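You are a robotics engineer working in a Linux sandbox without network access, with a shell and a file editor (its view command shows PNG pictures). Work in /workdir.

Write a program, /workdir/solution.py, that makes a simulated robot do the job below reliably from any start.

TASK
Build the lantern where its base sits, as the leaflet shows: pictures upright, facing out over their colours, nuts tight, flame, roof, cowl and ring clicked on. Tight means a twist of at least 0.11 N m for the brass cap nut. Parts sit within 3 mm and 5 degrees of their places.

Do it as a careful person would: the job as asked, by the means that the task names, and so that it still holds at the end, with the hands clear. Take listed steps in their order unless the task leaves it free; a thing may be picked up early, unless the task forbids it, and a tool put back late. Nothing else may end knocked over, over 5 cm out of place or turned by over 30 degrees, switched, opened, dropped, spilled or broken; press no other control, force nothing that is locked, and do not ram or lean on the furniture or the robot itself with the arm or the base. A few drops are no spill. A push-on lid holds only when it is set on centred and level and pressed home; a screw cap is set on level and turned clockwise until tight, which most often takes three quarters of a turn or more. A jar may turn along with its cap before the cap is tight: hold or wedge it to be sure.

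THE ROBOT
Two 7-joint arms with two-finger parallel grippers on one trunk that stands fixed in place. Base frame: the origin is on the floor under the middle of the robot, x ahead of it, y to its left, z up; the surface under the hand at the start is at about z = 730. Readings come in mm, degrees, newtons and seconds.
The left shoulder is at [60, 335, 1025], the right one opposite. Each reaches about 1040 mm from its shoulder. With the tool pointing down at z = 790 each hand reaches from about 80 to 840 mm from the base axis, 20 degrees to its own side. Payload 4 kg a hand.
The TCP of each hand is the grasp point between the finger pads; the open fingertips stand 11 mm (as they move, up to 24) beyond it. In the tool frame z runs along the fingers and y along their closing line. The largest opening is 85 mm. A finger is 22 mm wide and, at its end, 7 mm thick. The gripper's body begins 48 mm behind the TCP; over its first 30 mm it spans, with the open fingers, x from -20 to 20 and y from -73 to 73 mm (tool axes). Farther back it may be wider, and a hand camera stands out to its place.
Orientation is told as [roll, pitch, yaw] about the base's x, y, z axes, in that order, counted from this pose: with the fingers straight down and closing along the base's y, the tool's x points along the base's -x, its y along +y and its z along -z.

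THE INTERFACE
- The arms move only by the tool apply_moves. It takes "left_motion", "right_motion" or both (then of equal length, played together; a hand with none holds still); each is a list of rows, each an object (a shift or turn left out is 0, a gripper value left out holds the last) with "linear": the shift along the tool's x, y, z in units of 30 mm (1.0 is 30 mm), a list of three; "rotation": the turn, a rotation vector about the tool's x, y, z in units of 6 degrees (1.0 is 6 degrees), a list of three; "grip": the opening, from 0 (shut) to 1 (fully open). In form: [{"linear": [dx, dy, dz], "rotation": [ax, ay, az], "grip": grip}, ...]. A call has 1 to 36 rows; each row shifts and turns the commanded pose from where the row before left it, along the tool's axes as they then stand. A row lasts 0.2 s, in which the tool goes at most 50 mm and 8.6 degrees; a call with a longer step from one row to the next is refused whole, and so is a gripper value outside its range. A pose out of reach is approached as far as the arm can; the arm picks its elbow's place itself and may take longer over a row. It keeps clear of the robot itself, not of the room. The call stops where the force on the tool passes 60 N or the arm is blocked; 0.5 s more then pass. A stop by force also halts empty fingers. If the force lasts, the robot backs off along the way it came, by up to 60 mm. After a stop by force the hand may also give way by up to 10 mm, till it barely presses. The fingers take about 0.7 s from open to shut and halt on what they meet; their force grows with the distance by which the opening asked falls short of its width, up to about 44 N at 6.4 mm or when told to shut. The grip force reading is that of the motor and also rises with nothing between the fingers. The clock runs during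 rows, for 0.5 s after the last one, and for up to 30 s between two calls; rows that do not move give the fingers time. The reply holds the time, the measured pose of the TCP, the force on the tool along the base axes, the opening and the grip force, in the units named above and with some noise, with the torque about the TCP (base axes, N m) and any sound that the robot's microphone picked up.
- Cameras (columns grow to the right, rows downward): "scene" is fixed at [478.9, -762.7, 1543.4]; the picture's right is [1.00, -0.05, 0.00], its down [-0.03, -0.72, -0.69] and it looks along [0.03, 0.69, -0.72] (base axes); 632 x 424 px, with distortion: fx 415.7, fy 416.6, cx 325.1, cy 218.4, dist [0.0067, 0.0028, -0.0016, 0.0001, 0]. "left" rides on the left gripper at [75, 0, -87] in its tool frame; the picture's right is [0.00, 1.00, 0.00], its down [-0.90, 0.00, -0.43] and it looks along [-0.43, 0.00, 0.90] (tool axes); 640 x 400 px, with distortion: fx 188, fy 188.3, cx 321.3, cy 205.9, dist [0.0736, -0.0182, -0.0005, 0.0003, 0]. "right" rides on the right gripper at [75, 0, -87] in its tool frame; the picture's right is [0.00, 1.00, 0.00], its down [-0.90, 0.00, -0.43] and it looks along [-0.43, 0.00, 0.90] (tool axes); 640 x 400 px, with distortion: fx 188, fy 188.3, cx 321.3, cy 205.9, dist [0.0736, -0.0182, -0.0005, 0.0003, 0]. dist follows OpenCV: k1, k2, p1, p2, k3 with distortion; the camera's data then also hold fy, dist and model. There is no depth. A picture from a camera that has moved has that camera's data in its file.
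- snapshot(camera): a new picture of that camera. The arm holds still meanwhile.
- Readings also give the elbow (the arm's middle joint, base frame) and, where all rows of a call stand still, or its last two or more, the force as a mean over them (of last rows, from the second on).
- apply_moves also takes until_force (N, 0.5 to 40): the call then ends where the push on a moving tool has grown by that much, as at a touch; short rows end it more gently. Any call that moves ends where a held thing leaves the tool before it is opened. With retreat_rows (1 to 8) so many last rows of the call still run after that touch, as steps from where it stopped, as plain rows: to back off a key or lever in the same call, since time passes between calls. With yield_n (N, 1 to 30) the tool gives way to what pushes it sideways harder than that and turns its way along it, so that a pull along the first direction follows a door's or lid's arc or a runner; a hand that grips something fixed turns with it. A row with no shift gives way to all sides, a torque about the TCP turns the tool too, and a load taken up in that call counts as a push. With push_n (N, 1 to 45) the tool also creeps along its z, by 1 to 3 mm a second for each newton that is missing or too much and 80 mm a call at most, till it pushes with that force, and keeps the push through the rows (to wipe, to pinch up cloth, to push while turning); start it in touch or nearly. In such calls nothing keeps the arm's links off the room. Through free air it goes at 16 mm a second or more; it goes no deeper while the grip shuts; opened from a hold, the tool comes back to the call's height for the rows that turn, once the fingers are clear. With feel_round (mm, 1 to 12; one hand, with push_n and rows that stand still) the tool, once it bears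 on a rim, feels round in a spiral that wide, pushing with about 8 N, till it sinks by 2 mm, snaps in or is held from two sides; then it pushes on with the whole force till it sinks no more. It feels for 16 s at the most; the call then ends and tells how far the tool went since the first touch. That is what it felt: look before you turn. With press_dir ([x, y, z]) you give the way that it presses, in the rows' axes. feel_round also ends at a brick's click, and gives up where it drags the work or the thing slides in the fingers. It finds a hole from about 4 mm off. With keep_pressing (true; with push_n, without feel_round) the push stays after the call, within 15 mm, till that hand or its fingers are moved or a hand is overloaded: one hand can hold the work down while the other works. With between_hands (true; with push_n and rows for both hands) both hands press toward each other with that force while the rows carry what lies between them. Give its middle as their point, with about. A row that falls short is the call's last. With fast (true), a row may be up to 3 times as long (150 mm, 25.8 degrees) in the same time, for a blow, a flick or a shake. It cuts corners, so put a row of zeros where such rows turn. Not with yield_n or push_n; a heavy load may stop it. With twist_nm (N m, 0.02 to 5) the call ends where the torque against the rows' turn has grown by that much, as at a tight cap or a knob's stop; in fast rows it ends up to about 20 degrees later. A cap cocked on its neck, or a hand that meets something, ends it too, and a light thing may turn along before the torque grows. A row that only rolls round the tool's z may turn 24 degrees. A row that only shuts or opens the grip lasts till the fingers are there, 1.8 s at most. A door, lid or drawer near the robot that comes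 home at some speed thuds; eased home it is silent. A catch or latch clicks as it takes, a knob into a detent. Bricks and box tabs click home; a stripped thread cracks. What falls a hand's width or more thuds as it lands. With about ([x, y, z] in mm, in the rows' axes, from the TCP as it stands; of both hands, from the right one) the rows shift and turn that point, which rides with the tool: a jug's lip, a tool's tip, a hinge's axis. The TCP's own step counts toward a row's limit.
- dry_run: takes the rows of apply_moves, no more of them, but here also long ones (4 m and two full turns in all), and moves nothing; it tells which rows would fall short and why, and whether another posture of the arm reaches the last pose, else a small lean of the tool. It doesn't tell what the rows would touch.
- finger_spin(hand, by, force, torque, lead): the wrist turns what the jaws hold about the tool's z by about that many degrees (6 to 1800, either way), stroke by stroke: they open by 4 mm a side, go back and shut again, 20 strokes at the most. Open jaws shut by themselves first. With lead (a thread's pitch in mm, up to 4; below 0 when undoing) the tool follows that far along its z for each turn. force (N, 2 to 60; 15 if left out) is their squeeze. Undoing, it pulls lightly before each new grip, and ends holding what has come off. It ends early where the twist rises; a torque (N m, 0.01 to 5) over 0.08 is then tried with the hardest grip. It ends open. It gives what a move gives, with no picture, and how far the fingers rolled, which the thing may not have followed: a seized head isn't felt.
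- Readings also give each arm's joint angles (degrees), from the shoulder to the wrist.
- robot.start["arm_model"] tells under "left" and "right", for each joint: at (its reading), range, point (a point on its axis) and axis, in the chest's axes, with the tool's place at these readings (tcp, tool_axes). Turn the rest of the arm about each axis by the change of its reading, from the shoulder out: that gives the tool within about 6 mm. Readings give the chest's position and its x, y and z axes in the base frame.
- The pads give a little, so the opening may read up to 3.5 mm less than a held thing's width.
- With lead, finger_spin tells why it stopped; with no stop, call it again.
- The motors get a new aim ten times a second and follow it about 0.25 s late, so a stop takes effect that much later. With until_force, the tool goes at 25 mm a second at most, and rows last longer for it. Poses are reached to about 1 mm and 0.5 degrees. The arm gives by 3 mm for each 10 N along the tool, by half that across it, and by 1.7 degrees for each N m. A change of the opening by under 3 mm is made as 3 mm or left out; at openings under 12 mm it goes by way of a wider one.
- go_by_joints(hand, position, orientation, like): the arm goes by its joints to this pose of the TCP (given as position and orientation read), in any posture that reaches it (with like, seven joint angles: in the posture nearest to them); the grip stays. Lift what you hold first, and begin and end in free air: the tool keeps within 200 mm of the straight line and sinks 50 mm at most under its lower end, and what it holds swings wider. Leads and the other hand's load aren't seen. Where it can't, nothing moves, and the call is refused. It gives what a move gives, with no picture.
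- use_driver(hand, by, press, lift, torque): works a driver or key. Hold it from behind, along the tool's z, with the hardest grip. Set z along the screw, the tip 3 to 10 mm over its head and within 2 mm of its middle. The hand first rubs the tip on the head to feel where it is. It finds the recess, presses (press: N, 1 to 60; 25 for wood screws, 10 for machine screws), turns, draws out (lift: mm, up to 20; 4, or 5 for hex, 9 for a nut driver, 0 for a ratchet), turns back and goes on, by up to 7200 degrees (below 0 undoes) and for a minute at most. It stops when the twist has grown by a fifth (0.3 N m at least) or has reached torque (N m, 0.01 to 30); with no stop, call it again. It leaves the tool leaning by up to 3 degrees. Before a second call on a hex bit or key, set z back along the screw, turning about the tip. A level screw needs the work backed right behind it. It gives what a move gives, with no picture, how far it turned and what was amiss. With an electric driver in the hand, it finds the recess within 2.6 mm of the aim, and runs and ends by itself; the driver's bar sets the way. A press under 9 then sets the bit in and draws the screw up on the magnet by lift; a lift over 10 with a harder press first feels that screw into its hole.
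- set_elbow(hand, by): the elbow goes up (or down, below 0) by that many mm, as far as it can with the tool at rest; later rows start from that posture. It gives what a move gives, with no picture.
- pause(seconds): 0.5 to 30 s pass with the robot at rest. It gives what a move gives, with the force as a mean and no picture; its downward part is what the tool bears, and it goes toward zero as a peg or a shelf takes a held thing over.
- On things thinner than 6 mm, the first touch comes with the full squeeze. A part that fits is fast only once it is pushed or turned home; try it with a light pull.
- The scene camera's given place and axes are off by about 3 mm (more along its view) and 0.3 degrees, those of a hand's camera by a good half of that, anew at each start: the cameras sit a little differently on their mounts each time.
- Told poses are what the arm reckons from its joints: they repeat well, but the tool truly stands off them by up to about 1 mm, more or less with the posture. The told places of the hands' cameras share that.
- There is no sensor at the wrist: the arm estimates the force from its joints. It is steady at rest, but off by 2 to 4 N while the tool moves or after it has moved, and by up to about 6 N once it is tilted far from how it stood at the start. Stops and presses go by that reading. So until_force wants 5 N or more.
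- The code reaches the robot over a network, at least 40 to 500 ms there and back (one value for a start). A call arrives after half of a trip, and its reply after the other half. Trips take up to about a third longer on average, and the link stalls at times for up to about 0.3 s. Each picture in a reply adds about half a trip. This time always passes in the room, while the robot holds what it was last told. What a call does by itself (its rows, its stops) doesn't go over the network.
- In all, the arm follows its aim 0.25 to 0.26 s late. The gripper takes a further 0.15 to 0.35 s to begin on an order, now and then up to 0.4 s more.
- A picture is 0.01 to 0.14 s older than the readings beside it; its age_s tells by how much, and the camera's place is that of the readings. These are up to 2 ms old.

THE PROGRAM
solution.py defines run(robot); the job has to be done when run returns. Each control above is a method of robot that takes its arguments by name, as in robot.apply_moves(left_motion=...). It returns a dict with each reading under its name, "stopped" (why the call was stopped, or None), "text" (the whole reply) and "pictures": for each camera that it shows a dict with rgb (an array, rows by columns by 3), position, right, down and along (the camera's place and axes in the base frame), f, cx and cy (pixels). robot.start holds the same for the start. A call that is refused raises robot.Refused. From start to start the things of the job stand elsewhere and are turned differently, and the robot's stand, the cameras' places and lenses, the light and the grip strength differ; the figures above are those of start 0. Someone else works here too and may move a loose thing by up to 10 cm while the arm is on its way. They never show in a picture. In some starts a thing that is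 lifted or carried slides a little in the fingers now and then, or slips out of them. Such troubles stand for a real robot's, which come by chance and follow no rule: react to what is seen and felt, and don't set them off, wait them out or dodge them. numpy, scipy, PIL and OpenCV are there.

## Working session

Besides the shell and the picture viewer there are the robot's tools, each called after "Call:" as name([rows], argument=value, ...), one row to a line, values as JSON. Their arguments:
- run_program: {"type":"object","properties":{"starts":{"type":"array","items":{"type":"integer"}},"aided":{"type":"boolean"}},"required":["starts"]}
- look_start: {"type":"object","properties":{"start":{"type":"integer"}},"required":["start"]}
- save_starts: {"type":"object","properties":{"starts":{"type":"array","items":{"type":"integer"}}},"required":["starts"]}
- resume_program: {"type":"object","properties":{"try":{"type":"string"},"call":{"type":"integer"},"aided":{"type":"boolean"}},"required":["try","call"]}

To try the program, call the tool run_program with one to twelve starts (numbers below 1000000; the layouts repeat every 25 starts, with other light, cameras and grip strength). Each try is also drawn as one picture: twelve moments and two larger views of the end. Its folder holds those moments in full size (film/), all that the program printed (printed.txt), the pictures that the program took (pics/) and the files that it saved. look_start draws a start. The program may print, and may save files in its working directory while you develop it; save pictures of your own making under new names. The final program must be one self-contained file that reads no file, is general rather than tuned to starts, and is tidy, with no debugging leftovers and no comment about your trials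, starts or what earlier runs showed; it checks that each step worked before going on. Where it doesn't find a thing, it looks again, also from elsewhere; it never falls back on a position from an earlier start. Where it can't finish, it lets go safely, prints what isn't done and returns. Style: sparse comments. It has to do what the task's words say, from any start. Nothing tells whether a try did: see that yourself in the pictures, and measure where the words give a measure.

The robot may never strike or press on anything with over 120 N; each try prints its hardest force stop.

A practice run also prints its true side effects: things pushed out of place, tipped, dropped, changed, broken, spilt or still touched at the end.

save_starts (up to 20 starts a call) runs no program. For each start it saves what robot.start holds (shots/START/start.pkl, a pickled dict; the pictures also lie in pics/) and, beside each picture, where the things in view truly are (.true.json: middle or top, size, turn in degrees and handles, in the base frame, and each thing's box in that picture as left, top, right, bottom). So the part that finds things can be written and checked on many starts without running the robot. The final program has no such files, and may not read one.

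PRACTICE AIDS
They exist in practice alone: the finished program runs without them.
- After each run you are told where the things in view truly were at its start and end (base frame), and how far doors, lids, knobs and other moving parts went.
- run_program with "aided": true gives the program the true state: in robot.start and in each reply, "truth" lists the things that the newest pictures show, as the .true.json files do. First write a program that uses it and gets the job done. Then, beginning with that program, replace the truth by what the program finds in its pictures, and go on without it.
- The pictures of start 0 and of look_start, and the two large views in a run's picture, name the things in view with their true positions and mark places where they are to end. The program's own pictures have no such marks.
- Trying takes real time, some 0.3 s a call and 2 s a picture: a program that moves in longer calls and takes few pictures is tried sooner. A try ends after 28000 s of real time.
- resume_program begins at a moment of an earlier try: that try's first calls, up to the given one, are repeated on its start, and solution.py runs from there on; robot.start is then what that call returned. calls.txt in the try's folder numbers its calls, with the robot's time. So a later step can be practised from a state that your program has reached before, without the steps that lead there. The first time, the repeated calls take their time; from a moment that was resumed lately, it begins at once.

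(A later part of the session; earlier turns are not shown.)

```bash
cd /workdir && cat src/f_arm.py src/g_plan.py
```

```text
# ---------------------------------------------------------------- an arm

UPPER_ARM, FOREARM, WRIST = 420.8, 314.4, 309.5


class Mishap(Exception):
    """A step went wrong in a way that another try may mend."""


class Slipped(Mishap):
    pass


def tool_pose(position, yaw, lean=0):
    """Fingers down with the camera looking along `yaw`; a positive lean brings the camera on top."""
    return shift(position) @ turn(yaw * Z) @ turn(lean * Y) @ DOWN


def raised(pose, height):
    return shift(height * Z) @ pose


def straight(a, b, step=48.0, arc=8.4):
    """Poses from a, left out, to b."""
    count = max(1, int(np.ceil(np.divide(apart(a, b), (step, arc)).max())))
    move, spin = b[:3, 3] - a[:3, 3], rotation_vector(inverse(a) @ b)
    return [shift(move * k / count) @ a @ turn(spin * k / count) for k in range(1, count + 1)]


class Arm:
    def __init__(self, robot, side):
        self.robot, self.side, self.reply = robot, side, robot.start
        in_chest = self.reply['arm_model'][side]['point'][1]
        self.shoulder = np.dot(in_chest, self.reply['chest axes']) + self.reply['chest position']
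        self.sign = np.sign(in_chest[1])
        self.bias, self.mount, self.grey = np.zeros(3), np.eye(4), np.zeros(3)
        self.aim = self.pose
        self.part = self.hold = None

    @property
    def pose(self):
        pose = shift(self.reply[self.side + '_position'] + self.bias)
        pose[:3, :3] = Rotation.from_euler('xyz', self.reply[self.side + '_orientation'], degrees=True).as_matrix()
        return pose @ DOWN

    @property
    def gap(self):
        return float(np.clip(self.reply[self.side + '_finger_gap'], 0, FULL_GAP))

    @property
    def hand(self):
        return Thing(hand_shape(round(self.gap)), self.pose)

    @property
    def rest(self):
        return tool_pose(self.shoulder + (360, 110 * self.sign, -25), 180, 10)

    def wrist(self, pose):
        return pose[:3, 3] - WRIST * pose[:3, 2]

    def posture(self, pose):
        """Stretch of the arm, bend of the wrist and roll of the hand, with the elbow up."""
        way = self.wrist(pose) - self.shoulder
        stretch, along = norm(way), unit(way)
        share = min((UPPER_ARM ** 2 - FOREARM ** 2 + stretch ** 2) / (2 * stretch), UPPER_ARM)
        elbow = share * along + np.sqrt(UPPER_ARM ** 2 - share ** 2) * unit(Z - along * along[2])
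        forearm = unit(way - elbow) @ pose[:3, :3]
        return stretch, np.degrees(np.arccos(forearm[2])), bearing(forearm)

    def strain(self, pose):
        """Small in mid-range, 1 at the limit of the arm's joints."""
        return np.max(np.abs(np.subtract(self.posture(pose), (514, 66, 0))) / (214, 45, 156)) ** 8

    def eased(self, pose):
        """The pose, leaning towards the shoulder as far as it must to be in reach."""
        for _ in range(25):
            stretch, bend, _ = self.posture(pose)
            if stretch < 729 and bend < 112:
                break
            pose = pose @ turn(2 * unit(swing(Z, local(pose, 2 * pose[:3, 3] - self.shoulder))))
        return pose

    def sweep(self, a, b):
        """Poses from a, left out, to b, rolling the way that the wrist can."""
        ends = []
        for pose in a, b:
            lean = swing(-Z, pose[:3, 2])
            yaw = bearing(-(turn(-lean) @ pose)[:3, 0])
            expected = self.posture(pose)[2] + bearing(self.wrist(pose) - self.shoulder) + 180
            ends.append(np.r_[pose[:3, 3], lean, expected + (yaw - expected + 180) % 360 - 180])
        change = ends[1] - ends[0]
        count = int(max(norm(change[:3]) / 45, (norm(change[3:6]) + abs(change[6])) / 8.3)) + 1
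        return [self.eased(shift(v[:3]) @ turn(v[3:6]) @ turn(v[6] * Z) @ DOWN)
                for v in np.linspace(*ends, count + 1)[1:]]

    def call(self, control, **arguments):
        try:
            self.reply = getattr(self.robot, control)(**arguments)
        except self.robot.Refused as refusal:
            raise Mishap(f'the robot refused a move: {refusal}')
        stopped = self.reply['stopped'] or ''
        if stopped or 'push_n' in arguments or control != 'apply_moves':
            self.aim = self.pose
        if self.part:
            self.part.pose = self.pose @ self.hold
            if 'left the tool' in stopped or self.gap < 0.5 * self.part.shape.width:
                part, self.part = self.part, None
                raise Slipped(f'the {part.name} slipped out')
        return stopped

    def send(self, rows, **options):
        return self.call('apply_moves', **{self.side + '_motion': rows}, **options)

    def follow(self, poses, gap=None, step=48.0, arc=8.4, **options):
        """Moves through the poses; tells whether one of the options stopped it early."""
        path = [self.aim]
        for pose in poses:
            path += straight(path[-1], pose, step, arc)
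        for first in range(0, len(path) - 1, 36):
            piece = path[first:first + 37]
            rows = [{'linear': list(local(a, b[:3, 3]) / 30), 'rotation': list(rotation_vector(inverse(a) @ b) / 6)}
                    for a, b in zip(piece, piece[1:])]
            if gap is not None:
                rows[0]['grip'] = min(gap / FULL_GAP, 1.0)
            stopped = self.send(rows, **options)
            if stopped and ('until_force' in options or 'twist_nm' in options):
                return True
            if stopped or np.greater(apart(self.pose, piece[-1]), (12, 8)).any():
                self.aim = self.pose
                raise Mishap(f'the {self.side} arm was held up')
            self.aim = piece[-1]
        return False

    def settle(self, pose, point=(0, 0, 20), within=0.3):
        """Corrects the hand till a point that rides with it is where this pose would have it."""
        for _ in range(4):
            if norm(carry(self.pose, point) - carry(pose, point)) < within and apart(self.pose, pose)[1] < 0.4:
                break
            self.aim = self.pose
            self.follow([pose, pose])
        self.aim = pose

    def feel(self, pose, step, force=7):
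        """Goes straight to the pose unless something bears against the hand; tells whether it got there."""
        while True:
            before = self.pose
            if not self.follow([pose], step=step, until_force=force):
                return True
            if apart(before, self.pose)[0] < 1.2:
                return False
            step = min(step, 1.5) if apart(self.pose, pose)[0] < 30 else step

    def press(self, force, rows=5, **options):
        self.send([{}] * rows, push_n=force, press_dir=list(-self.pose[2, :3]), **options)

    def set_gap(self, gap):
        self.send([{'grip': min(gap / FULL_GAP, 1.0)}])

    def heard(self, sound):
        return any('heard' in row and sound in row for row in self.reply['text'].splitlines())

    def unfold(self, pose):
        """Goes to the pose with the elbow up, the posture that all plans count on."""
        heading, roll = bearing(self.wrist(pose) - self.shoulder), self.posture(pose)[2]
        self.call('go_by_joints', hand=self.side, position=list(pose[:3, 3] - self.bias),
                  orientation=list(Rotation.from_matrix((pose @ DOWN)[:3, :3]).as_euler('xyz', degrees=True)),
                  like=[-heading * self.sign, 30, 0, 80, 0, 70, -roll * self.sign])

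    def look(self):
        return View(self.robot.snapshot(camera=self.side)['pictures'][self.side], self)


# ---------------------------------------------------------------- planning

ROOMY = 14.0
PITCHES = sorted({*range(-165, 180, 15), -20, -10, 10, 20} - {-15, 15})
BOARD_RIM = join(outline([(x, y, BOARD) for x, y in [BOARD_LOW, (BOARD_LOW[0], BOARD_HIGH[1]), BOARD_HIGH,
                                                     (BOARD_HIGH[0], BOARD_LOW[1]), BOARD_LOW]], 5))[0]
LEAFLET_ZONE = carry(turn(-68 * Y), plane((0, -400), (320, 400), 16, 0).reshape(-1, 3)) + TABLE * Z


class Space:
    """Tells how much room a shape has among things."""

    def __init__(self, scene, things):
        self.scene, self.things = scene, things
        self.points = np.vstack([carry(thing.pose, thing.shape.points) for thing in things]
                                + [carry(scene.site, BOARD_RIM), carry(scene.site, LEAFLET_ZONE + scene.depth * X)])

    def room(self, shape, pose, over_floor=0):
        points = local(pose, self.points)
        near = points[(np.abs(points - shape.centre) < shape.corners.max(0) - shape.centre + 25).all(1)]
        corners = carry(pose, shape.corners)
        return min(shape.distance(near).min() if len(near) else 25, 25,
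                   np.min(corners[:, 2] - self.scene.floor(corners)) + over_floor)

    def passage(self, gap, poses):
        """Least room for a hand at these poses; its fingertips may come close to the floor."""
        least = np.inf
        for pose in poses:
            least = min(least, self.room(hand_shape(round(gap)), pose, 5))
            if least < 1:
                break
        return least

    def route(self, arm, goal, gap):
        """A path that rises, crosses and sinks to the goal with room to spare."""
        riders = [(hand_shape(round(g)), np.eye(4)) for g in {round(arm.gap), round(gap)}]
        riders += [(arm.part.shape, arm.hold)] if arm.part else []

        def least_room(start, poses, enough):
            least = np.inf
            for a, b in zip([start] + poses, poses):
                for pose in straight(a, b, 16):
                    least = min([least] + [self.room(shape, pose @ at) for shape, at in riders])
                    if least < enough:
                        return least
            return least

        start, best = arm.aim, (0.5, None)
        heights = np.array([start[2, 3], goal[2, 3]])
        for pull, extra in itertools.product((0, 120), (None, 0, 25, 50, 80, 110, 150, 190, 240)):
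            lifts = (0, 0) if extra is None else heights.max() + extra - heights
            first, last = (arm.eased(raised(pose, lift)) for pose, lift in zip((start, goal), lifts))
            across = arm.sweep(first, last)
            if pull:
                middle = shift(-pull * X) @ across[len(across) // 2]
                across = arm.sweep(first, middle) + arm.sweep(middle, last)
            room = least_room(first, across, best[0])
            if room > best[0] and min(least_room(start, [first], 0), least_room(goal, [last], 0)) > 0:
                best = room, [first] * bool(lifts[0]) + across + [goal]
                if room >= ROOMY:
                    break
        if best[1] is None:
            raise Mishap(f'the {arm.side} hand has no clear way')
        return best[1]

    def viewpoint(self, arm, targets, through, distance, slant, unlike=(), allowed=lambda pose: True):
        """A pose from which the hand's camera sees the targets, at about this slant and unlike other sight lines."""
        middle, options = np.mean(targets, 0), []
        for yaw, lean, inward, far in itertools.product(range(0, 360, 30), (-20, 0, 20, 40, 60, 75), (2, 22), (1, 1.3, 1.7)):
            pose = tool_pose(0 * Z, yaw, lean)
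            sight = carry(pose @ turn(-inward * Y), Z)
            eye = middle - far * distance * sight
            pose = shift(eye - carry(pose, CAMERA_AT)) @ pose
            if arm.strain(pose) < 1 and allowed(pose):
                cost = arm.strain(pose) + 3 * far + abs(angle(sight, -Z) - slant) / 20 + apart(arm.aim, pose)[1] / 120
                cost += sum(3 * (sight @ unit(other)) ** 4 for other in unlike)
                options.append((cost, pose, eye))
        best = np.inf, None
        for cost, pose, eye in sorted(options, key=lambda option: option[0]):
            if cost < best[0] and self.room(hand_shape(FULL_GAP), pose) > ROOMY + 4:
                cost += 8 * np.any([thing.hides(eye, targets, 0) for thing in self.things if thing not in through], 0).mean()
                best = min(best, (cost, pose), key=lambda option: option[0])
        return best[1]


@functools.lru_cache(None)
def grips(kind, spin, pitch):
    """Tool pose at the middle of the part's span, with shifts of it and their lengths of contact."""
    attitude = shift(np.mean(kind.span) * Z + kind.aside * Y) @ turn(spin * Z) @ turn(pitch * Y) @ DOWN
    across, depth, _ = plane((-21, -15), (21, 27), 1, 0).reshape(-1, 3).T[..., None]
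    axis, tip = attitude[2, :3], fingertip(kind.width)
    x, _, z = np.outer(axis, spaced(*kind.span, 1) - np.mean(kind.span))
    margins = np.minimum(11 - np.abs(x - across), 16 - np.abs(depth - z - 16))
    worth = np.sum(0.8 * ramp(margins, 0, 4) + 0.2 * ramp(margins, 4, 11), 1)
    order = np.argsort(-worth)[:np.sum(worth > 3)]
    across, depth, worth = across[order], depth[order], worth[order]
    x, y, z = local(attitude, kind.points).T
    beside = np.abs(np.abs(y) - kind.width / 2 - 12.2) < 10
    fouled = ((np.abs(x[beside] - across) < 13) & (z[beside] < depth + 2)).any(1)
    fouled |= ((np.abs(x - across) < 20) & (z < depth - tip - 44)).any(1)
    return attitude, np.c_[across, 0 * across, depth - tip][~fouled], worth[~fouled]


def repeats(kind):
    return [turn(360 / kind.folds * k * Z) for k in range(kind.folds)]


def cramp(room):
    return np.inf if room < 1 else (max(6 - room, 0) / 3) ** 2


def backed(pose, distance):
    return pose @ shift(-distance * Z)


class Transfer:
    """One way to take a part and bring it to a goal."""

    def __init__(self, arm, grip, cost):
        self.arm, self.grip, self.cost = arm, grip, cost
        self.opening = self.goal = None


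def possible_grips(scene, arms, kind, pose, clear):
    tip = fingertip(kind.width)
    tips = np.array(list(itertools.product((-11, 11), np.outer((-1, 1), kind.width / 2 + np.array([0, 13])).flat, [tip])))
    for start, spin, pitch in itertools.product(repeats(kind) if kind.aside else [np.eye(4)], kind.spins, PITCHES):
        if abs((pose @ start @ turn(spin * Z))[2, 1]) > 0.55 or (pose @ start @ tool_pose(0 * Z, spin, pitch))[2, 2] > -0.4:
            continue
        attitude, shifts, worth = grips(kind, spin * (kind.folds < 24), pitch)
        attitude = start @ turn(spin * Z * (kind.folds == 24)) @ attitude
        able = [arm for arm in arms if arm.strain(backed(pose @ attitude, tip)) < 1.2]
        if able:
            on_part = carry(attitude, shifts[:, None] + tips)
            corners = carry(pose, on_part)
            fits = ((corners[..., 2] > scene.floor(corners, 2) + 1.4) & (clear(on_part, attitude[:3, 2]) > 1.4)).all(1)
            for index, arm in itertools.product(np.flatnonzero(fits)[:1], able):
                grip = attitude @ shift(shifts[index])
                tool = pose @ grip
                strain = max(arm.strain(p) for p in (tool, backed(tool, 25), raised(tool, 25)))
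                if strain < 1:
                    cost = 12 / worth[index] + (angle(tool[:3, 2], -Z) / 60) ** 2 + strain + 3 * tool[2, 1] ** 2
                    yield Transfer(arm, grip, cost + max(-arm.sign * arm.wrist(tool)[1], 0) / 150)


def plan_transfer(arms, part, goals, start_space, goal_space, sunk=0, entry=0):
    """The easiest transfer of the part to one of the goals, lowered by `entry` to end `sunk` deep; or None."""
    def clear_at_goal(points, approach):
        if goals[0][2, 2] > 0.9:
            return points[..., 2] - sunk
        return kind.width / 2 - points[..., :2] @ unit(approach[:2])

    kind, best = part.shape, None
    for transfer in sorted(possible_grips(start_space.scene, arms, kind, part.pose, clear_at_goal), key=lambda t: t.cost):
        arm, tool, bound = transfer.arm, part.pose @ transfer.grip, best.cost if best else 12
        if transfer.cost >= bound:
            break
        ends = []
        for goal in goals:
            end = goal @ transfer.grip
            if end[2, 2] > 0.3 or abs(end[2, 1]) > 0.1:
                continue
            strain = max(arm.strain(p) for p in (end, backed(end, 25), raised(end, entry + 15)))
            if strain < 1:
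                cost = strain + (angle(end[:3, 2], -Z) / 60) ** 2 + max(-arm.sign * arm.wrist(end)[1], 0) / 150
                ends.append((cost + abs(arm.posture(end)[2] - arm.posture(tool)[2]) / 500, goal))
        if not ends or transfer.cost + min(cost for cost, _ in ends) >= bound:
            continue
        way = [tool] + [arm.eased(pose) for d in (15, 30, 50) for pose in (backed(tool, d), raised(tool, d))]
        cramped, transfer.opening = min((cramp(start_space.passage(kind.width + spare, way)) + cost, kind.width + spare)
                                        for spare, cost in [(18, 0), (9, 0.5)])
        transfer.cost, base_cost = bound, transfer.cost + cramped
        for cost, goal in sorted(ends, key=lambda option: option[0]):
            if base_cost + cost < transfer.cost:
                end = goal @ transfer.grip
                way = [end, backed(end, 15), backed(end, 35)] + [raised(end, d) for d in range(10, int(entry) + 30, 15)]
                cost += base_cost + cramp(goal_space.passage(kind.width + 10, way)) / 4
                if cost < transfer.cost:
                    transfer.cost, transfer.goal, best = cost, goal, transfer
    return best


def free_spots(space, near):
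    """A few open places on the board, the handiest first."""
    grid = carry(space.scene.site, plane(BOARD_LOW + 50, (20, BOARD_HIGH[1] - 50), 10, BOARD).reshape(-1, 3))
    room = cKDTree(space.points[:, :2]).query(grid[:, :2])[0]
    spots = []
    for index in np.argsort(norm(grid - near, axis=1) / 15 - np.minimum(room, 75)):
        if len(spots) < 3 and room[index] > 40 and all(norm(grid[index] - spot) > 70 for spot in spots):
            spots.append(grid[index])
    return spots


def plan_detour(arms, part, space, later):
    """A transfer to an open place, upright if that can be had, from where the part is easier to take."""
    kind, spots = part.shape, free_spots(later, part.centre)
    for tilt in kind.tilts[1:2] if kind is RING else kind.tilts[:2]:
        for spot in spots:
            rolls = repeats(kind) if tilt else [np.eye(4)]
            goals = [space.scene.laid(kind, turn(yaw * Z) @ turn(tilt * X), spot) for yaw in range(0, 360, 20)]
            transfer = plan_transfer(arms, part, [goal @ roll for goal in goals for roll in rolls], space, space)
            if transfer:
                return transfer
    return None
```

```bash
cd /workdir && cat src/h_build.py; cat tools/dev.py; cat tools/det.py; cat tools/cam.py; ls runs | tail -30; ls tools exp
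```

```text
# ---------------------------------------------------------------- building

TABLE_HEIGHT = 730.0
# Places of the left hand over the base, with yaw and lean; the right hand mirrors them.
CALIBRATION_TOUR = [((-10, 70, 180), 90, 10), ((-85, 10, 180), 180, 0), ((-20, 0, 180), 180, 25), ((-20, -40, 180), 270, -25)]
SURVEY_TOURS = {'left': [((-215, 300, 200), 10), ((-110, 240, 200), 10), ((50, 200, 200), 25)],
                'right': [((-30, -440, 190), 10), ((-170, -440, 190), 10), ((-190, -200, 190), 10)]}
SEARCH_ORDER = (FRAME, ROOF, POST, CUP, COWL, BATTERY, FLAME, BODY, RING, NUT)
RETRY_OFFSETS = [(0, 0), (0, 0), (0, 0.7), (0, -0.7), (1, 0), (-1, 0), (0, 1.4), (0, -1.4)]


class Builder:
    def __init__(self, robot):
        self.robot = robot
        self.arms = [Arm(robot, 'left'), Arm(robot, 'right')]
        self.scene = None

    def other(self, arm):
        return self.arms[arm is self.arms[0]]

    def space(self, arm):
        return Space(self.scene, self.scene.known(arm.part) + [self.other(arm).hand])

    def move(self, arm, goal, gap=None):
        arm.follow(self.space(arm).route(arm, goal, gap or arm.gap), gap)

    def park(self, arm):
        if apart(arm.aim, arm.rest)[0] > 20:
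            self.move(arm, arm.rest)

    def look_from(self, arm, pose):
        self.move(arm, arm.eased(pose), FULL_GAP)
        return arm.look()

    # ------------------------------------------------------------ looking

    def find_site(self):
        for ahead, aside in (420, -120), (340, 40), (520, -60):
            for arm in self.arms:
                arm.unfold(tool_pose(arm.shoulder + (ahead, aside * arm.sign, -10), 180, 15))
            views = [arm.look() for arm in self.arms]
            site = find_base(views, TABLE_HEIGHT - TABLE)
            if site is not None:
                return site
        raise Mishap('the base is not in sight')

    def calibrate(self, arm):
        self.park(self.other(arm))
        for rise in 0, 15, 30:
            middle = self.scene.site[:3, 3] + rise * Z
            views = [self.look_from(arm, tool_pose(middle + np.multiply(place, (1, arm.sign, 1)), yaw * arm.sign, lean))
                     for place, yaw, lean in CALIBRATION_TOUR]
            guesses = [self.scene.site, find_base(views[1:3], self.scene.site[2, 3])]
            arm.mount, site, support = max((calibrate(views, guess) for guess in guesses if guess is not None),
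                                           key=lambda result: result[2])
            if support > 0.55:
                board = carry(site, plane(BOARD_LOW, BOARD_HIGH, 10, BOARD))
                arm.grey = np.median(np.vstack([sample(v.tint, v.project(board))[v.shows(board)] for v in views]), 0)
                return site, views
        raise Mishap(f'the {arm.side} camera does not make out the base')

    def tour(self, arm, offset=0):
        self.park(self.other(arm))
        return [self.look_from(arm, tool_pose(carry(self.scene.site, place) + offset, 180, lean))
                for place, lean in SURVEY_TOURS[arm.side]]

    def survey(self):
        """Finds the base, calibrates both cameras on it and finds the parts."""
        self.scene, views, sites = Scene(self.find_site()), [], []
        for arm in self.arms:
            site, seen = self.calibrate(arm)
            sites.append(site)
            views += seen + self.tour(arm)
        site = shift(np.mean(sites, 0)[:3, 3]) @ turn(bearing(np.mean(sites, 0)[:3, 0]) * Z)
        for arm, own in zip(self.arms, sites):
            arm.bias = site[:3, 3] - own[:3, 3]
            arm.aim = arm.pose
        self.scene = Scene(site)
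        self.scene.sort_panels(views)
        self.discover(views)

    def discover(self, views):
        for kind in SEARCH_ORDER:
            missing = [part for part in self.scene.parts if part.shape is kind and part.pose is None]
            if missing:
                self.scene.discover(missing, views)

    def search(self, part):
        for offset in (0, 0, 0), (50, 60, -20), (-30, -70, -10):
            views = []
            for arm in self.arms:
                views += self.tour(arm, offset)
                views += [self.look_from(arm, tool_pose(carry(self.scene.site, (x, 50 * arm.sign, 210)) + offset, 180, lean))
                          for x, lean in [(-190, 10), (20, 30)]]
            self.discover(views)
            if part.pose is not None:
                return
        raise Mishap(f'the {part.name} is not in sight')

    def inspect(self, part):
        """Close pictures of a part from different sides."""
        targets, views = circle(0.6 * part.shape.radius, part.centre, 99)[0], []
        for arm in sorted(self.arms, key=lambda arm: norm(arm.shoulder - part.centre)):
            for slant in (45, 45, 10)[:3 - len(views)]:
                self.park(self.other(arm))
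                pose = self.space(arm).viewpoint(arm, targets, [part], 100 + part.shape.radius, slant,
                                                 [part.centre - view.eye for view in views])
                if pose is not None:
                    views.append(self.look_from(arm, pose))
        return views

    def locate(self, part):
        """Makes sure of a loose part's pose, searching for it if it is not where it was."""
        for _ in range(3):
            if part.pose is None:
                self.search(part)
            views, spot = self.inspect(part), part.centre
            score, pose = self.scene.recognise(part, views, spot)
            if score < 0.62:
                score, pose = self.scene.recognise(part, views, spot, thorough=True)
            part.pose = pose if score > 0.45 else None
            if part.pose is not None:
                return
            self.scene.discover([part], views)
        raise Mishap(f'the {part.name} cannot be made out')

    def sight(self, arm, helper):
        """Measures the held part and its mates in the same pictures; returns its seat as the mates truly stand."""
        part, views = arm.part, [hand.look() for hand in (arm, helper) if hand]
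        things = self.scene.known(None, part.seat[:3, 3], 200) + [Thing(finger_shape(round(arm.gap)), arm.pose)]
        for view in views:
            self.scene.anchor(view, part.mates, things)
        for mate in part.mates:
            mate.pose = fit(mate.shape, mate.seat, views, (0.8, 0.8, 0.4, 0.5, 0.5, 2.5), 2.5,
                            others=[thing for thing in things if thing is not mate])[0]
        tool, others = shift(views[0].offset) @ arm.pose, [thing for thing in things if thing is not part]
        pads = backed(tool, 10 - fingertip(arm.gap))
        pose, support = fit(part.shape, tool @ arm.hold, views, (1.5, 0.3, 1.5, 0.2, 3, 0.3), 4, pads, others)
        arm.hold = inverse(arm.pose) @ pose
        return true_seat(part)

    # ------------------------------------------------------------ handling

    def plan(self, part, things=None):
        space = Space(self.scene, things or self.scene.known(part))
        goals = [part.seat @ repeat for repeat in repeats(part.shape)]
        return plan_transfer(self.arms, part, goals, space, space, part.sunk, part.entry)

    def pick(self, part, transfer):
        arm, kind = transfer.arm, part.shape
        self.park(self.other(arm))
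        ready = arm.eased(backed(part.pose @ transfer.grip, 50))
        self.move(arm, ready, transfer.opening)
        pose, support = fit(kind, part.pose, [arm.look()], (2, 2, 0.2, 0.5, 0.5, 3), 3.5,
                            others=self.scene.known(part, part.centre, 150))
        if support < 0.2:
            raise Mishap(f'the {part.name} has moved')
        part.pose, tool = pose, pose @ transfer.grip
        arm.follow([backed(tool, 35)])
        if arm.feel(backed(tool, 4), 8):
            arm.settle(tool, within=0.5)
            arm.set_gap(0)
        if abs(arm.gap - kind.width) > min(2.5, kind.width / 2):
            arm.set_gap(transfer.opening)
            arm.follow([ready], step=15)
            raise Mishap(f'the fingers missed the {part.name}')
        missed = local(arm.pose, tool[:3, 3]) * (1, 0, 1)
        arm.part, arm.hold = part, shift(missed) @ inverse(transfer.grip)
        arm.follow([raised(tool, 25), arm.eased(raised(tool, 45))], step=12)

    def release(self, arm):
        part, arm.part = arm.part, None
        arm.set_gap(part.shape.width + 10)
        arm.follow([backed(arm.aim, 20), arm.eased(backed(arm.aim, 38))], step=12)

    def put_down(self, arm, goal):
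        tool = goal @ inverse(arm.hold)
        self.move(arm, arm.eased(raised(tool, 25)))
        arm.feel(raised(tool, 4), 5)
        arm.feel(raised(tool, -0.5), 1)
        self.release(arm)

    def post_helper(self, arm):
        """Brings the free hand's camera to where it sees the held part meet its mates from the side."""
        helper, part = self.other(arm), arm.part
        mouth = raised(part.seat, part.entry + 3)
        ends = carry(mouth, [(x, 0, z) for x in (-1, 1) for z in (0, 10)] * np.array([part.shape.corners[:, 0].max(), 1, 1]))
        lowered = Thing(arm.hand.shape, part.seat @ inverse(arm.hold))
        space = Space(self.scene, self.scene.known() + [arm.hand, lowered])
        pose = space.viewpoint(helper, ends, [part, lowered], 130, 60, [mouth[:3, 3] - carry(arm.pose, CAMERA_AT), arm.pose[:3, 0]],
                               lambda pose: helper.sign * (helper.wrist(pose) - arm.wrist(arm.pose))[1] > 200)
        if pose is None:
            return None
        helper.follow(space.route(helper, pose, FULL_GAP), FULL_GAP)
        return helper

    def lower(self, arm, seat):
        """Slides the held part down to its seat; returns how far above that it stops."""
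        part = arm.part
        mouth = max(part.entry - 17, 0)
        for height, step in (mouth, 1.2), (min(mouth, 10), 5), (-1.5, 1.5):
            proud = part.pose[2, 3] - seat[2, 3]
            if proud > height + 1 and not arm.feel(raised(arm.aim, height - proud), step):
                break
        return part.pose[2, 3] - seat[2, 3]

    def insert(self, arm):
        part = arm.part

        def over(seat, height):
            return raised(seat, part.entry + height) @ inverse(arm.hold)

        seat = true_seat(part)
        self.move(arm, over(seat, 15))
        helper = self.post_helper(arm)
        for offset in RETRY_OFFSETS:
            arm.feel(over(seat, 5), 5)
            seat = self.sight(arm, helper)
            aimed = over(seat @ shift(*offset, 0), 2)
            arm.follow([raised(aimed, 2), aimed])
            arm.settle(aimed, arm.hold[:3, 3])
            proud = self.lower(arm, seat)
            if proud > 2.5 and part.shape is not PANEL:
                arm.press(8, 2, feel_round=3)
                proud = self.lower(arm, seat)
            if part.clicks and proud < 5:
                for force in 15, 25, 35, 45:
                    arm.press(force, 10)
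                    if arm.heard('click'):
                        break
                proud = part.pose[2, 3] - seat[2, 3]
            if proud < 2.5:
                self.release(arm)
                part.pose, part.placed = part.seat, True
                return
            arm.follow([raised(arm.aim, part.entry + 5 - proud)], step=8)
        raise Mishap(f'the {part.name} does not go in')

    def tighten(self, nut):
        options = []
        for arm, lean in itertools.product(self.arms, (0, 6, 10, 14, 18)):
            heading = bearing(nut.seat[:3, 3] - arm.shoulder) + 180
            foot = nut.seat[:3, 3] + (2.2 + 11 * np.sin(np.radians(lean)) - THREAD) * Z
            middle = backed(tool_pose(foot, heading, lean), fingertip(NUT.width))
            half = 0
            while half < 140 and all(arm.strain(about(nut.seat, s * (half + 10)) @ raised(middle, 2)) < 1.1 for s in (-1, 1)):
                half += 10
            options.append((half - 2 * lean, half, arm, middle))
        _, half, arm, middle = max(options, key=lambda option: option[0])
        self.park(self.other(arm))
        stroke = [about(nut.seat, a) @ middle for a in np.linspace(half, -half, int(np.ceil(2 * half / 23)) + 1)]
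        self.move(arm, arm.eased(raised(stroke[0], 40)), NUT.width + 10)
        arm.feel(stroke[0], 5)
        for _ in range(30):
            arm.settle(stroke[0], within=0.4)
            arm.set_gap(NUT.width - 3)
            arm.follow([raised(stroke[0], -0.6)])
            stopped = arm.follow([raised(pose, -0.8) for pose in stroke[1:]], arc=24, fast=True, twist_nm=0.1)
            if stopped:
                for _ in range(8):
                    arm.send([{}] * 4)
                    if arm.follow([about(nut.seat, -6) @ arm.aim], arc=1, twist_nm=0.16):
                        break
                arm.send([{}] * 4)
            arm.set_gap(NUT.width + 8)
            arm.send([{}] * 4)
            if stopped:
                break
            arm.follow(stroke[-2::-1], arc=24, fast=True)
        nut.pose = raised(nut.seat, -THREAD)
        arm.follow([arm.eased(raised(arm.aim, 35))], step=12)

    def install(self, part):
        for attempt in range(6):
            try:
                if attempt or part.shape not in (POST, PANEL, FRAME):
                    self.locate(part)
                transfer = self.plan(part)
                if transfer:
                    part.seat = transfer.goal
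                    self.pick(part, transfer)
                    self.insert(transfer.arm)
                    if part.shape is NUT:
                        self.tighten(part)
                    part.done = True
                    return
                self.set_aside(part)
            except Mishap as mishap:
                print(mishap)
                if any(arm.part for arm in self.arms):
                    raise
        raise Mishap(f'the {part.name} could not be fitted')

    def set_aside(self, part):
        space = Space(self.scene, self.scene.known(part))
        transfer = plan_detour(self.arms, part, space, space)
        if not transfer:
            raise Mishap(f'the {part.name} cannot be reached')
        self.pick(part, transfer)
        self.put_down(transfer.arm, transfer.goal)

    def build(self):
        self.survey()
        for part in self.scene.parts:
            self.install(part)
        for arm in self.arms:
            self.park(arm)


def about(pose, degrees):
    return pose @ turn(degrees * Z) @ inverse(pose)


def true_seat(part):
    """The part's seat, moved as its mates stand off theirs where it meets them."""
    if not part.mates:
        return part.seat
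    mouth = raised(part.seat, part.entry)
    nominal = np.array([np.clip(local(mouth, mate.seat[:3, 3]), -46, 46) * X for mate in part.mates])
    actual = np.array([carry(inverse(mouth) @ mate.pose @ inverse(mate.seat) @ mouth, point)
                       for mate, point in zip(part.mates, nominal)])
    skew = np.degrees(actual[:, 1] @ nominal[:, 0] / (nominal[:, 0] @ nominal[:, 0] + 1))
    return part.seat @ shift(*actual.mean(0)[:2], 0) @ turn(skew * Z)


def run(robot):
    builder = Builder(robot)
    try:
        builder.build()
    except Mishap as mishap:
        print('Stopped:', mishap)
import sys,glob; sys.path.insert(0,'/workdir/tools')
from cam import pk,tile,show,crop,proj,start,ortho,onz,tri
import pickle,os
if os.path.exists('/tmp/m.png'): os.remove('/tmp/m.png')
for f in sorted(glob.glob('/workdir/src/*.py')): exec(compile(open(f).read(),f,'exec'))
np.set_printoptions(precision=2,suppress=True,linewidth=150)
from cal0 import adj
CAL=pickle.load(open('/workdir/tools/cal_start0.pkl','rb'))
def pic0(run,n):
    p=pk(run,n)
    if 'pictures' in p: side,p=list(p['pictures'].items())[0]; p['side']=side
    return adj(p,CAL[p['side']])
def dots(p,P,centre,half,size=450,col=(255,0,0)):
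    im,M=crop(p,centre,half,size); im=im.copy()
    if len(P):
        for u,v in proj(p,P)@M[:,:2].T+M[:,2]:
            if abs(u)<5000 and abs(v)<5000: cv2.circle(im,(int(u*16),int(v*16)),14,col,-1,cv2.LINE_AA,4)
    return im[::-1,::-1].copy()
def vis(p,shape,pose):
    eye=local(pose,p['position']); P,T=shape.contour(eye); k=~shape.hides(eye,P,-0.15)
    return carry(pose,P[k]),T[k]@pose[:3,:3].T
def rpy(pos,o):
    T=shift(pos); T[:3,:3]=Rotation.from_euler('xyz',o,degrees=True).as_matrix(); return T@DOWN
class FakeArm:
    def __init__(s): s.bias=np.zeros(3); s.mount=np.eye(4)
Y0={1:-100,23:-100,7:-50,8:-50,2:50,4:50,5:50,9:50,19:100,22:100}
SURV=[1,2,4,5,6,8,9,10,12,19,22,23]
def mkview(p,arms):
    if p['side']=='scene': v=View(p)
    else:
        a=arms[p['side']]; a.pose=shift(p['tool'][0]+a.bias); a.pose[:3,:3]=p['tool'][1]; a.gap=p['gap']; v=View(p,a)
    v.truth=p.get('truth'); return v
def survey(s):
    arms={'left':FakeArm(),'right':FakeArm()}; V={}
    for f in sorted(glob.glob(f'/workdir/runs/01[02]_start{s}/*.pkl')): V[f.split('/')[-1][:-4]]=mkview(pickle.load(open(f,'rb')),arms)
    return arms,V
def vdots(v,P,centre,half,size=300,col=(255,0,0),im=None):
    u=v.project(np.array(centre,float)); s=size/(2*half*v.scale(centre)); M=np.array([[s,0,size/2-s*u[0]],[0,s,size/2-s*u[1]]])
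    im=cv2.warpAffine(np.clip(v.rgb if im is None else im,0,255).astype(np.uint8),M,(size,size),flags=cv2.INTER_CUBIC)
    if len(P):
        for a,b in v.project(P)@M[:,:2].T+M[:,2]:
            if abs(a)<5000 and abs(b)<5000: cv2.circle(im,(int(a*16),int(b*16)),13,col,-1,cv2.LINE_AA,4)
    return im[::-1,::-1].copy()
def vdraw(v,shape,pose,size=300,half=None,**k):
    return vdots(v,carry(pose,visible_edges(v,shape,pose,**k)[0]),carry(pose,shape.centre),half or shape.radius*1.5,size)
def calibrated(s):
    arms,V=survey(s); site=shift(660,-25+Y0.get(s,0),759)
    for side,a in arms.items():
        a.mount,a.site,a.sup=calibrate([v for n,v in V.items() if n[:2]=='c'+side[0]],site@nudge(np.array([1.5,-1.5,0,0,0,1]))); a.bias=site[:3,3]-a.site[:3,3]
    return arms,V,site
def truths(V):
    out={}
    for v in V.values():
        for t in v.truth or []:
            if not any(k[0]==t['name'] and norm(np.subtract(k[1],t['centre']))<12 for k in out): out[t['name'],tuple(t['centre'])]=t
    return list(out.values())
NAMES={'cup':CUP,'body':BODY,'battery':BATTERY,'flame':FLAME,'cowl':COWL,'ring':RING,'nut':NUT,'roof':ROOF}
def mkscene(s):
    arms,V,site=calibrated(s); sc=Scene(site); hv=[v for v in V.values() if v.arm]
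    P=carry(site,plane(BOARD_LOW,BOARD_HIGH,10,BOARD).reshape(-1,3))
    for a in arms.values(): a.grey=np.median(np.vstack([sample(v.tint,v.project(P))[v.shows(P)] for v in hv if v.arm is a]),0)
    sc.sort_panels(hv)
    return arms,V,hv,sc
import sys,time; sys.path.insert(0,'/workdir/tools')
from dev import *
cv2.setNumThreads(1)
for s in map(int,sys.argv[1:]):
    t0=time.time(); arms,V,hv,sc=mkscene(s); T=truths(V); out=''
    b=find_base([V['sr1'],V['cl2']],759); out+=str(b[:2,3]-sc.site[:2,3])
    for k in SEARCH_ORDER:
        ps=[p for p in sc.parts if p.shape is k and p.pose is None]
        if ps: sc.discover(ps,hv)
    for p in sc.parts:
        if p.pose is None: out+=' MISSING '+p.name; continue
        tt=[t for t in T if p.name in t['name']]
        if tt:
            t=min(tt,key=lambda t:norm(t['centre']-p.centre)); d=norm(t['centre']-p.centre); a=angle(p.pose[:3,2],Z)-t['tilt']
            if (d<35 or p.shape is not NUT) and (d>2.5 or abs(a)>5): out+=' %s(%.0fmm %.0f/%d)'%(p.name,d,a,t['tilt'])
        if p.shape is RING: out+=' ring %.0f'%angle(p.pose[:3,2],Z)
        if p.mark and p.pose[0,1]>0: out+=' FLIPPED'
    print(s,int(time.time()-t0),out,flush=True)
    pickle.dump([p.pose for p in sc.parts],open(f'/workdir/tools/found{s}.pkl','wb'))
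import numpy as np, cv2, json, pickle
def K(p): return np.array([[p['f'],0,p['cx']],[0,p.get('fy',p['f']),p['cy']],[0,0,1.]])
def Rc(p): return np.array([p['right'],p['down'],p['along']],float).T
def ray(p,uv):
    n=cv2.undistortPoints(np.array(uv,float).reshape(-1,1,2),K(p),np.array(p['dist'],float)).reshape(-1,2)
    return np.c_[n,np.ones(len(n))]@Rc(p).T
def onz(p,uv,z):
    d=ray(p,uv); o=np.array(p['position'])
    return o+d*((z-o[2])/d[:,2])[:,None]
def proj(p,P):
    q=(np.array(P,float).reshape(-1,3)-np.array(p['position']))@Rc(p)
    x=q[:,0]/q[:,2]; y=q[:,1]/q[:,2]; k1,k2,p1,p2,k3=p['dist']; r=x*x+y*y
    s=1+k1*r+k2*r*r+k3*r**3
    return np.c_[p['f']*(x*s+2*p1*x*y+p2*(r+2*x*x))+p['cx'], p['fy']*(y*s+p1*(r+2*y*y)+2*p2*x*y)+p['cy']]
def tri(obs):
    A=np.zeros((3,3)); b=np.zeros(3)
    for p,uv in obs:
        d=ray(p,uv)[0]; d/=np.linalg.norm(d); M=np.eye(3)-np.outer(d,d); A+=M; b+=M@np.array(p['position'])
    return np.linalg.solve(A,b)
def loadpic(f):
    p=json.load(open(f.rsplit('.',1)[0]+'.json')); p['rgb']=cv2.imread(f)[:,:,::-1].copy()
    for k in('position','right','down','along','dist'): p[k]=np.array(p[k],float)
    return p
def start(s): return pickle.load(open(f'/workdir/shots/{s}/start.pkl','rb'))
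def ortho(p,z,x0,x1,y0,y1,res):
    xs=np.arange(x1,x0,-res); ys=np.arange(y1,y0,-res)
    X,Y=np.meshgrid(xs,ys,indexing='ij')
    uv=proj(p,np.c_[X.ravel(),Y.ravel(),np.full(X.size,z)]).astype(np.float32).reshape(*X.shape,2)
    return cv2.remap(p['rgb'],uv[...,0],uv[...,1],cv2.INTER_CUBIC)
def tile(L,n):
    L=list(L); 
    while len(L)%n: L.append(np.zeros_like(L[0]))
    return np.vstack([np.hstack(L[i:i+n]) for i in range(0,len(L),n)])
def show(im,f='/tmp/m.png'): cv2.imwrite(f,np.ascontiguousarray(im[:,:,::-1]))
def pk(run,n):
    import glob
    return pickle.load(open(glob.glob(f'/workdir/runs/{run:03d}_*')[0]+f'/{n}.pkl','rb'))
def crop(p,P,half,size=400):
    u,v=proj(p,P)[0]; s=size/(2*half)
    M=np.array([[s,0,size/2-s*u],[0,s,size/2-s*v]])
    return cv2.warpAffine(p['rgb'],M,(size,size),flags=cv2.INTER_CUBIC),M
002_start1
004_start0
005_start0
006_start0
007_start0
008_start0
009_start0
010_start1
010_start10
010_start12
010_start19
010_start2
010_start22
010_start23
010_start4
010_start5
010_start6
010_start8
010_start9
011_start0
exp:
e1.py
e2.py
e3.py
e4.py
e5.py
e6.py
e7.py
e8.py
lib0.py
lib1.py

tools:
cal0.py
cal1.py
cal_start0.pkl
cam.py
det.py
dev.py
found1.pkl
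found10.pkl
found12.pkl
found19.pkl
found2.pkl
found22.pkl
found23.pkl
found4.pkl
found5.pkl
found6.pkl
found8.pkl
found9.pkl
lg.sh
meas.py
truth.py
```

View /workdir/start0/pics/000_scene.png

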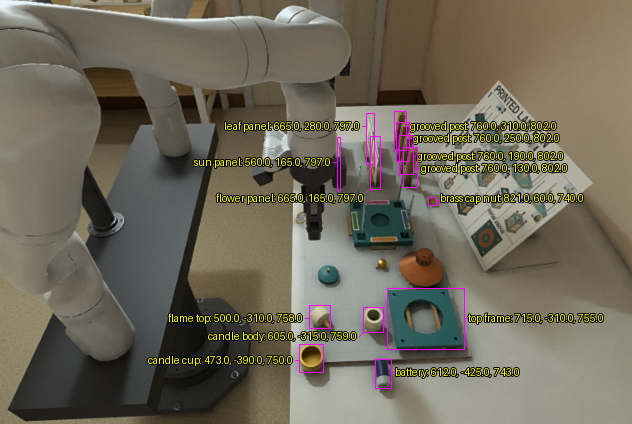

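```bash
cd /workdir && python - <<'E'
s=open('tools/dev.py').read()
s=s.replace("if os.path.exists('/tmp/m.png'): os.remove('/tmp/m.png')","try: os.remove('/tmp/m.png')\nexcept OSError: pass")
open('tools/dev.py','w').write(s)
E
(OMP_NUM_THREADS=1 python tools/det.py 9 10 12 > /tmp/d1.txt 2>&1 &) ; (OMP_NUM_THREADS=1 python tools/det.py 19 22 23 > /tmp/d2.txt 2>&1 &) ; cat exp/lib1.py; cat exp/e8.py; ls runs/011_start0; cat runs/011_start0/calls.txt | head -20
```

```text
import numpy as np, cv2, pickle, os, time
from scipy.spatial.transform import Rotation as Rot
_T0=time.time(); _LOG=open('log.txt','w'); _print=print
def print(*a,**k): _print(*a,**k,file=_LOG,flush=True)
R0=np.diag([-1.,1,-1])
SH={'left':np.array([60,335,1025.]),'right':np.array([60,-335,1025.])}
def rpy(r,p,y): return Rot.from_euler('xyz',[r,p,y],degrees=True).as_matrix()@R0
def rv(v): return Rot.from_rotvec(np.radians(v)).as_matrix()
def ori(yaw,tilt=0,roll=0):
    "tilt>0: camera goes under"
    return rv([0,0,yaw])@rv([0,-tilt,0])@rv([roll,0,0])@R0
def split(R):
    z=R[:,2]; ax=np.cross([0,0,-1.],z); s=np.linalg.norm(ax)
    t=ax/max(s,1e-9)*np.degrees(np.arctan2(s,-z[2])); M=rv(t).T@R@R0
    return t,np.degrees(np.arctan2(M[1,0],M[0,0]))
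def unyaw(h,p,R):
    w=p-309.5*R[:,2]-SH[h]; az=np.degrees(np.arctan2(w[1],w[0])); t,y=split(R)
    return t,(y-az)%360+az
class B:
    def __init__(s,robot):
        s.r=robot; s.s=robot.start
        if 'left_position' not in s.s: s.s=robot.pause(seconds=0.5)
        s.aim={h:s.pose(h) for h in SH}
    def pose(s,h): return np.array(s.s[h+'_position'],float), rpy(*s.s[h+'_orientation'])
    def log(s,h,tag):
        r=s.s; ex=[l for l in r['text'].split('\n') if not l.startswith(('time','left_','right_','chest','left joints','right joints'))]
        print(tag,h,'->',r[h+'_position'],r[h+'_orientation'],'F',r[h+'_contact_force'],'M',r[h+'_moment'],'g',r[h+'_finger_gap'],r[h+'_grasp_force'],r['time'],int(time.time()-_T0),ex)
    def follow(s,h,poses,grip=None,**kw):
        p0,Ra=s.aim[h]; rows=[]
        for p,R in poses:
            rows.append({'linear':list(Ra.T@(p-p0)/30),'rotation':list(np.degrees(Rot.from_matrix(Ra.T@R).as_rotvec())/6)}); p0,Ra=p,R
            if grip is not None: rows[-1]['grip']=grip/85
        for i in range(0,len(rows),36):
            s.s=s.r.apply_moves(**{h+'_motion':rows[i:i+36]},**kw)
            if s.s['stopped']: break
        s.aim[h]=(p0,Ra)
        if s.s['stopped'] or np.linalg.norm(s.pose(h)[0]-p0)>15 or 'push_n' in kw: s.aim[h]=s.pose(h); print('  reset',end=' ')
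        s.log(h,'go %s'%np.round(p0,1))
        return s.s
    def go(s,h,p,R=None,step=45,grip=None,**kw):
        p0,Ra=s.aim[h]; p=np.array(p,float)
        if R is None: R=Ra
        t0,y0=unyaw(h,p0,Ra); t1,y1=unyaw(h,p,R)
        n=int(max(1,np.ceil(np.linalg.norm(p-p0)/step),np.ceil((abs(y1-y0)+np.linalg.norm(t1-t0))/8.3)))
        return s.follow(h,[(p0+(p-p0)*u,rv(t0+(t1-t0)*u)@rv([0,0,y0+(y1-y0)*u])@R0) for u in np.arange(1,n+1)/n],grip,**kw)
    def rel(s,h,d,**kw): return s.go(h,s.aim[h][0]+np.array(d,float),**kw)
    def settle(s,h,p,R):
        for i in range(3):
            if np.linalg.norm(s.pose(h)[0]-p)<0.45 and np.degrees(Rot.from_matrix(s.pose(h)[1].T@R).magnitude())<0.25: break
            s.aim[h]=s.pose(h); s.follow(h,[(np.array(p,float),R)]*2)
        s.aim[h]=(np.array(p,float),R)
    def joints(s,h,p,R):
        p=np.array(p,float); w=p-309.5*R[:,2]-SH[h]; az=np.degrees(np.arctan2(w[1],w[0])); t,y=unyaw(h,p,R)
        q7=180-(y-az); sg=1 if h=='left' else -1
        s.s=s.r.go_by_joints(hand=h,position=list(p),orientation=list(Rot.from_matrix(R@R0).as_euler('xyz',degrees=True)),like=[-az*sg,30,0,80,0,70,q7*sg])
        s.aim[h]=s.pose(h); s.log(h,'joints')
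    def grip(s,h,g):
        s.s=s.r.apply_moves(**{h+'_motion':[{'grip':g/85}]}); s.log(h,'grip %s'%g)
    def snap(s,c,name=None):
        r=s.r.snapshot(camera=c); p=r['pictures'][c]
        if c!='scene': p['tool']=s.pose(c); p['gap']=s.s[c+'_finger_gap']
        p['truth']=r.get('truth'); p['side']=c
        if name: pickle.dump(p,open(name+'.pkl','wb'))
        return p
    def still(s,h): s.s=s.r.pause(seconds=0.5)
    def view(s,h,name,target,yaw,tilt,dist,off=10):
        R=ori(yaw,tilt); d=R@np.array([-np.sin(np.radians(off)),0,np.cos(np.radians(off))])
        p=np.array(target)-dist*d-R@[75,0,-87]
        s.go(h,p,R); s.still(h); s.snap(h,name)
    def truth(s,name):
        print('   TRUTH',[(t['centre'],t['yaw'],t['tilt']) for t in s.s['truth'] if name in t['name']])

def tip(g): return np.sqrt(57.15**2-(g/2-4.9)**2)-33
A=lambda *v: np.array(v,float)
def take(b,h,G,R,width,depth,extra=16,back=60,name=None,up=60):
    G=A(*G); p=G+(depth-tip(width))*R[:,2]
    q=p-back*R[:,2]
    b.go(h,(q[0],q[1],max(q[2],b.aim[h][0][2])),R,grip=min(85,width+extra))
    b.go(h,q,R); b.go(h,p,R,step=15,until_force=10); b.settle(h,p,R); b.grip(h,0)
    P,Rm=b.pose(h); off=Rm.T@(G-P); off[1]=0
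    b.rel(h,(0,0,up),step=15)
    if name: b.snap(h,name)
    return off
def over(b,h,G,R,off,**k): return b.go(h,A(*G)-R@off,R,**k)
def where(b,h,off): P,R=b.pose(h); print('   G at',np.round(P+R@off,1)); return P+R@off
def feel(b,h,r=4,n=8):
    d=b.pose(h)[1].T@A(0,0,-1)
    b.s=b.r.apply_moves(**{h+'_motion':[{}]*2},push_n=n,feel_round=r,press_dir=list(d)); b.aim[h]=b.pose(h); b.log(h,'FEEL')
def hover(b,h,R,off,g,z0,xy,high):
    b.go(h,A(*b.aim[h][0][:2],min(high+15,1000)))
    over(b,h,(*xy,high),R,off); over(b,h,(*xy,z0+g),R,off,step=30); b.settle(h,*b.aim[h])
def down(b,h,off,g,z1,force=8):
    b.rel(h,(0,0,z1+g-(b.aim[h][0]+b.aim[h][1]@off)[2]),step=5,until_force=force); z=where(b,h,off)[2]-g; print('bottom',z); return z
def leave(b,h,width,name,back=0,z=940):
    b.grip(h,width+14)
    if back: b.rel(h,-back*b.aim[h][1][:,2],step=15)
    b.go(h,A(*b.aim[h][0][:2],z)); b.truth(name[:4])
def run(robot):
    b=B(robot); C=A(660,-25)
    b.go('left',(430,260,990),ori(180))
    h='right'; R=ori(180)
    off=take(b,h,(715,-364.3,755),R,27.5,9,name='frame_h',up=80); hover(b,h,R,off,4,903,C+(0,-54.3),930); b.snap(h,'frame_over')
    z=down(b,h,off,4,870); b.truth('frame')
    if z>879: feel(b,h,3,8); down(b,h,off,4,870)
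    leave(b,h,20,'frame',0,960); b.snap(h,'frame_in')
    b.go(h,(420,-400,980),ori(180))
    h='left'
    off=take(b,h,(473,157,739+7),R,21,5,name='nut_h'); hover(b,h,R,off,7,902,(605,30),930); b.snap(h,'nut_over')
    z=down(b,h,off,7,880,6); b.truth('nut')
    for i in range(4):
        b.s=b.r.finger_spin(hand=h,by=720,force=20,torque=0.16,lead=2); b.aim[h]=b.pose(h); b.log(h,'SPIN'); b.truth('nut')
    leave(b,h,21,'nut',0,960); b.snap(h,'nut_in')
calls.txt
film
film.png
frame_h.pkl
frame_in.pkl
frame_over.pkl
log.txt
nut_h.pkl
nut_in.pkl
nut_over.pkl
pics
printed.txt
solution.py
1 7.3 s go_by_joints
2 15.9 s go_by_joints
3 17.5 s apply_moves
4 18.9 s apply_moves
5 22.2 s apply_moves
6 23.4 s apply_moves
7 25.6 s apply_moves
8 27.2 s apply_moves
9 27.6 s snapshot
10 29.3 s apply_moves
11 32.2 s apply_moves
12 34.2 s apply_moves
13 35.4 s apply_moves
14 36.7 s apply_moves
15 37.9 s apply_moves
16 38.2 s snapshot
17 40.9 s apply_moves
18 42.3 s apply_moves
19 42.7 s snapshot
20 44.4 s apply_moves
```

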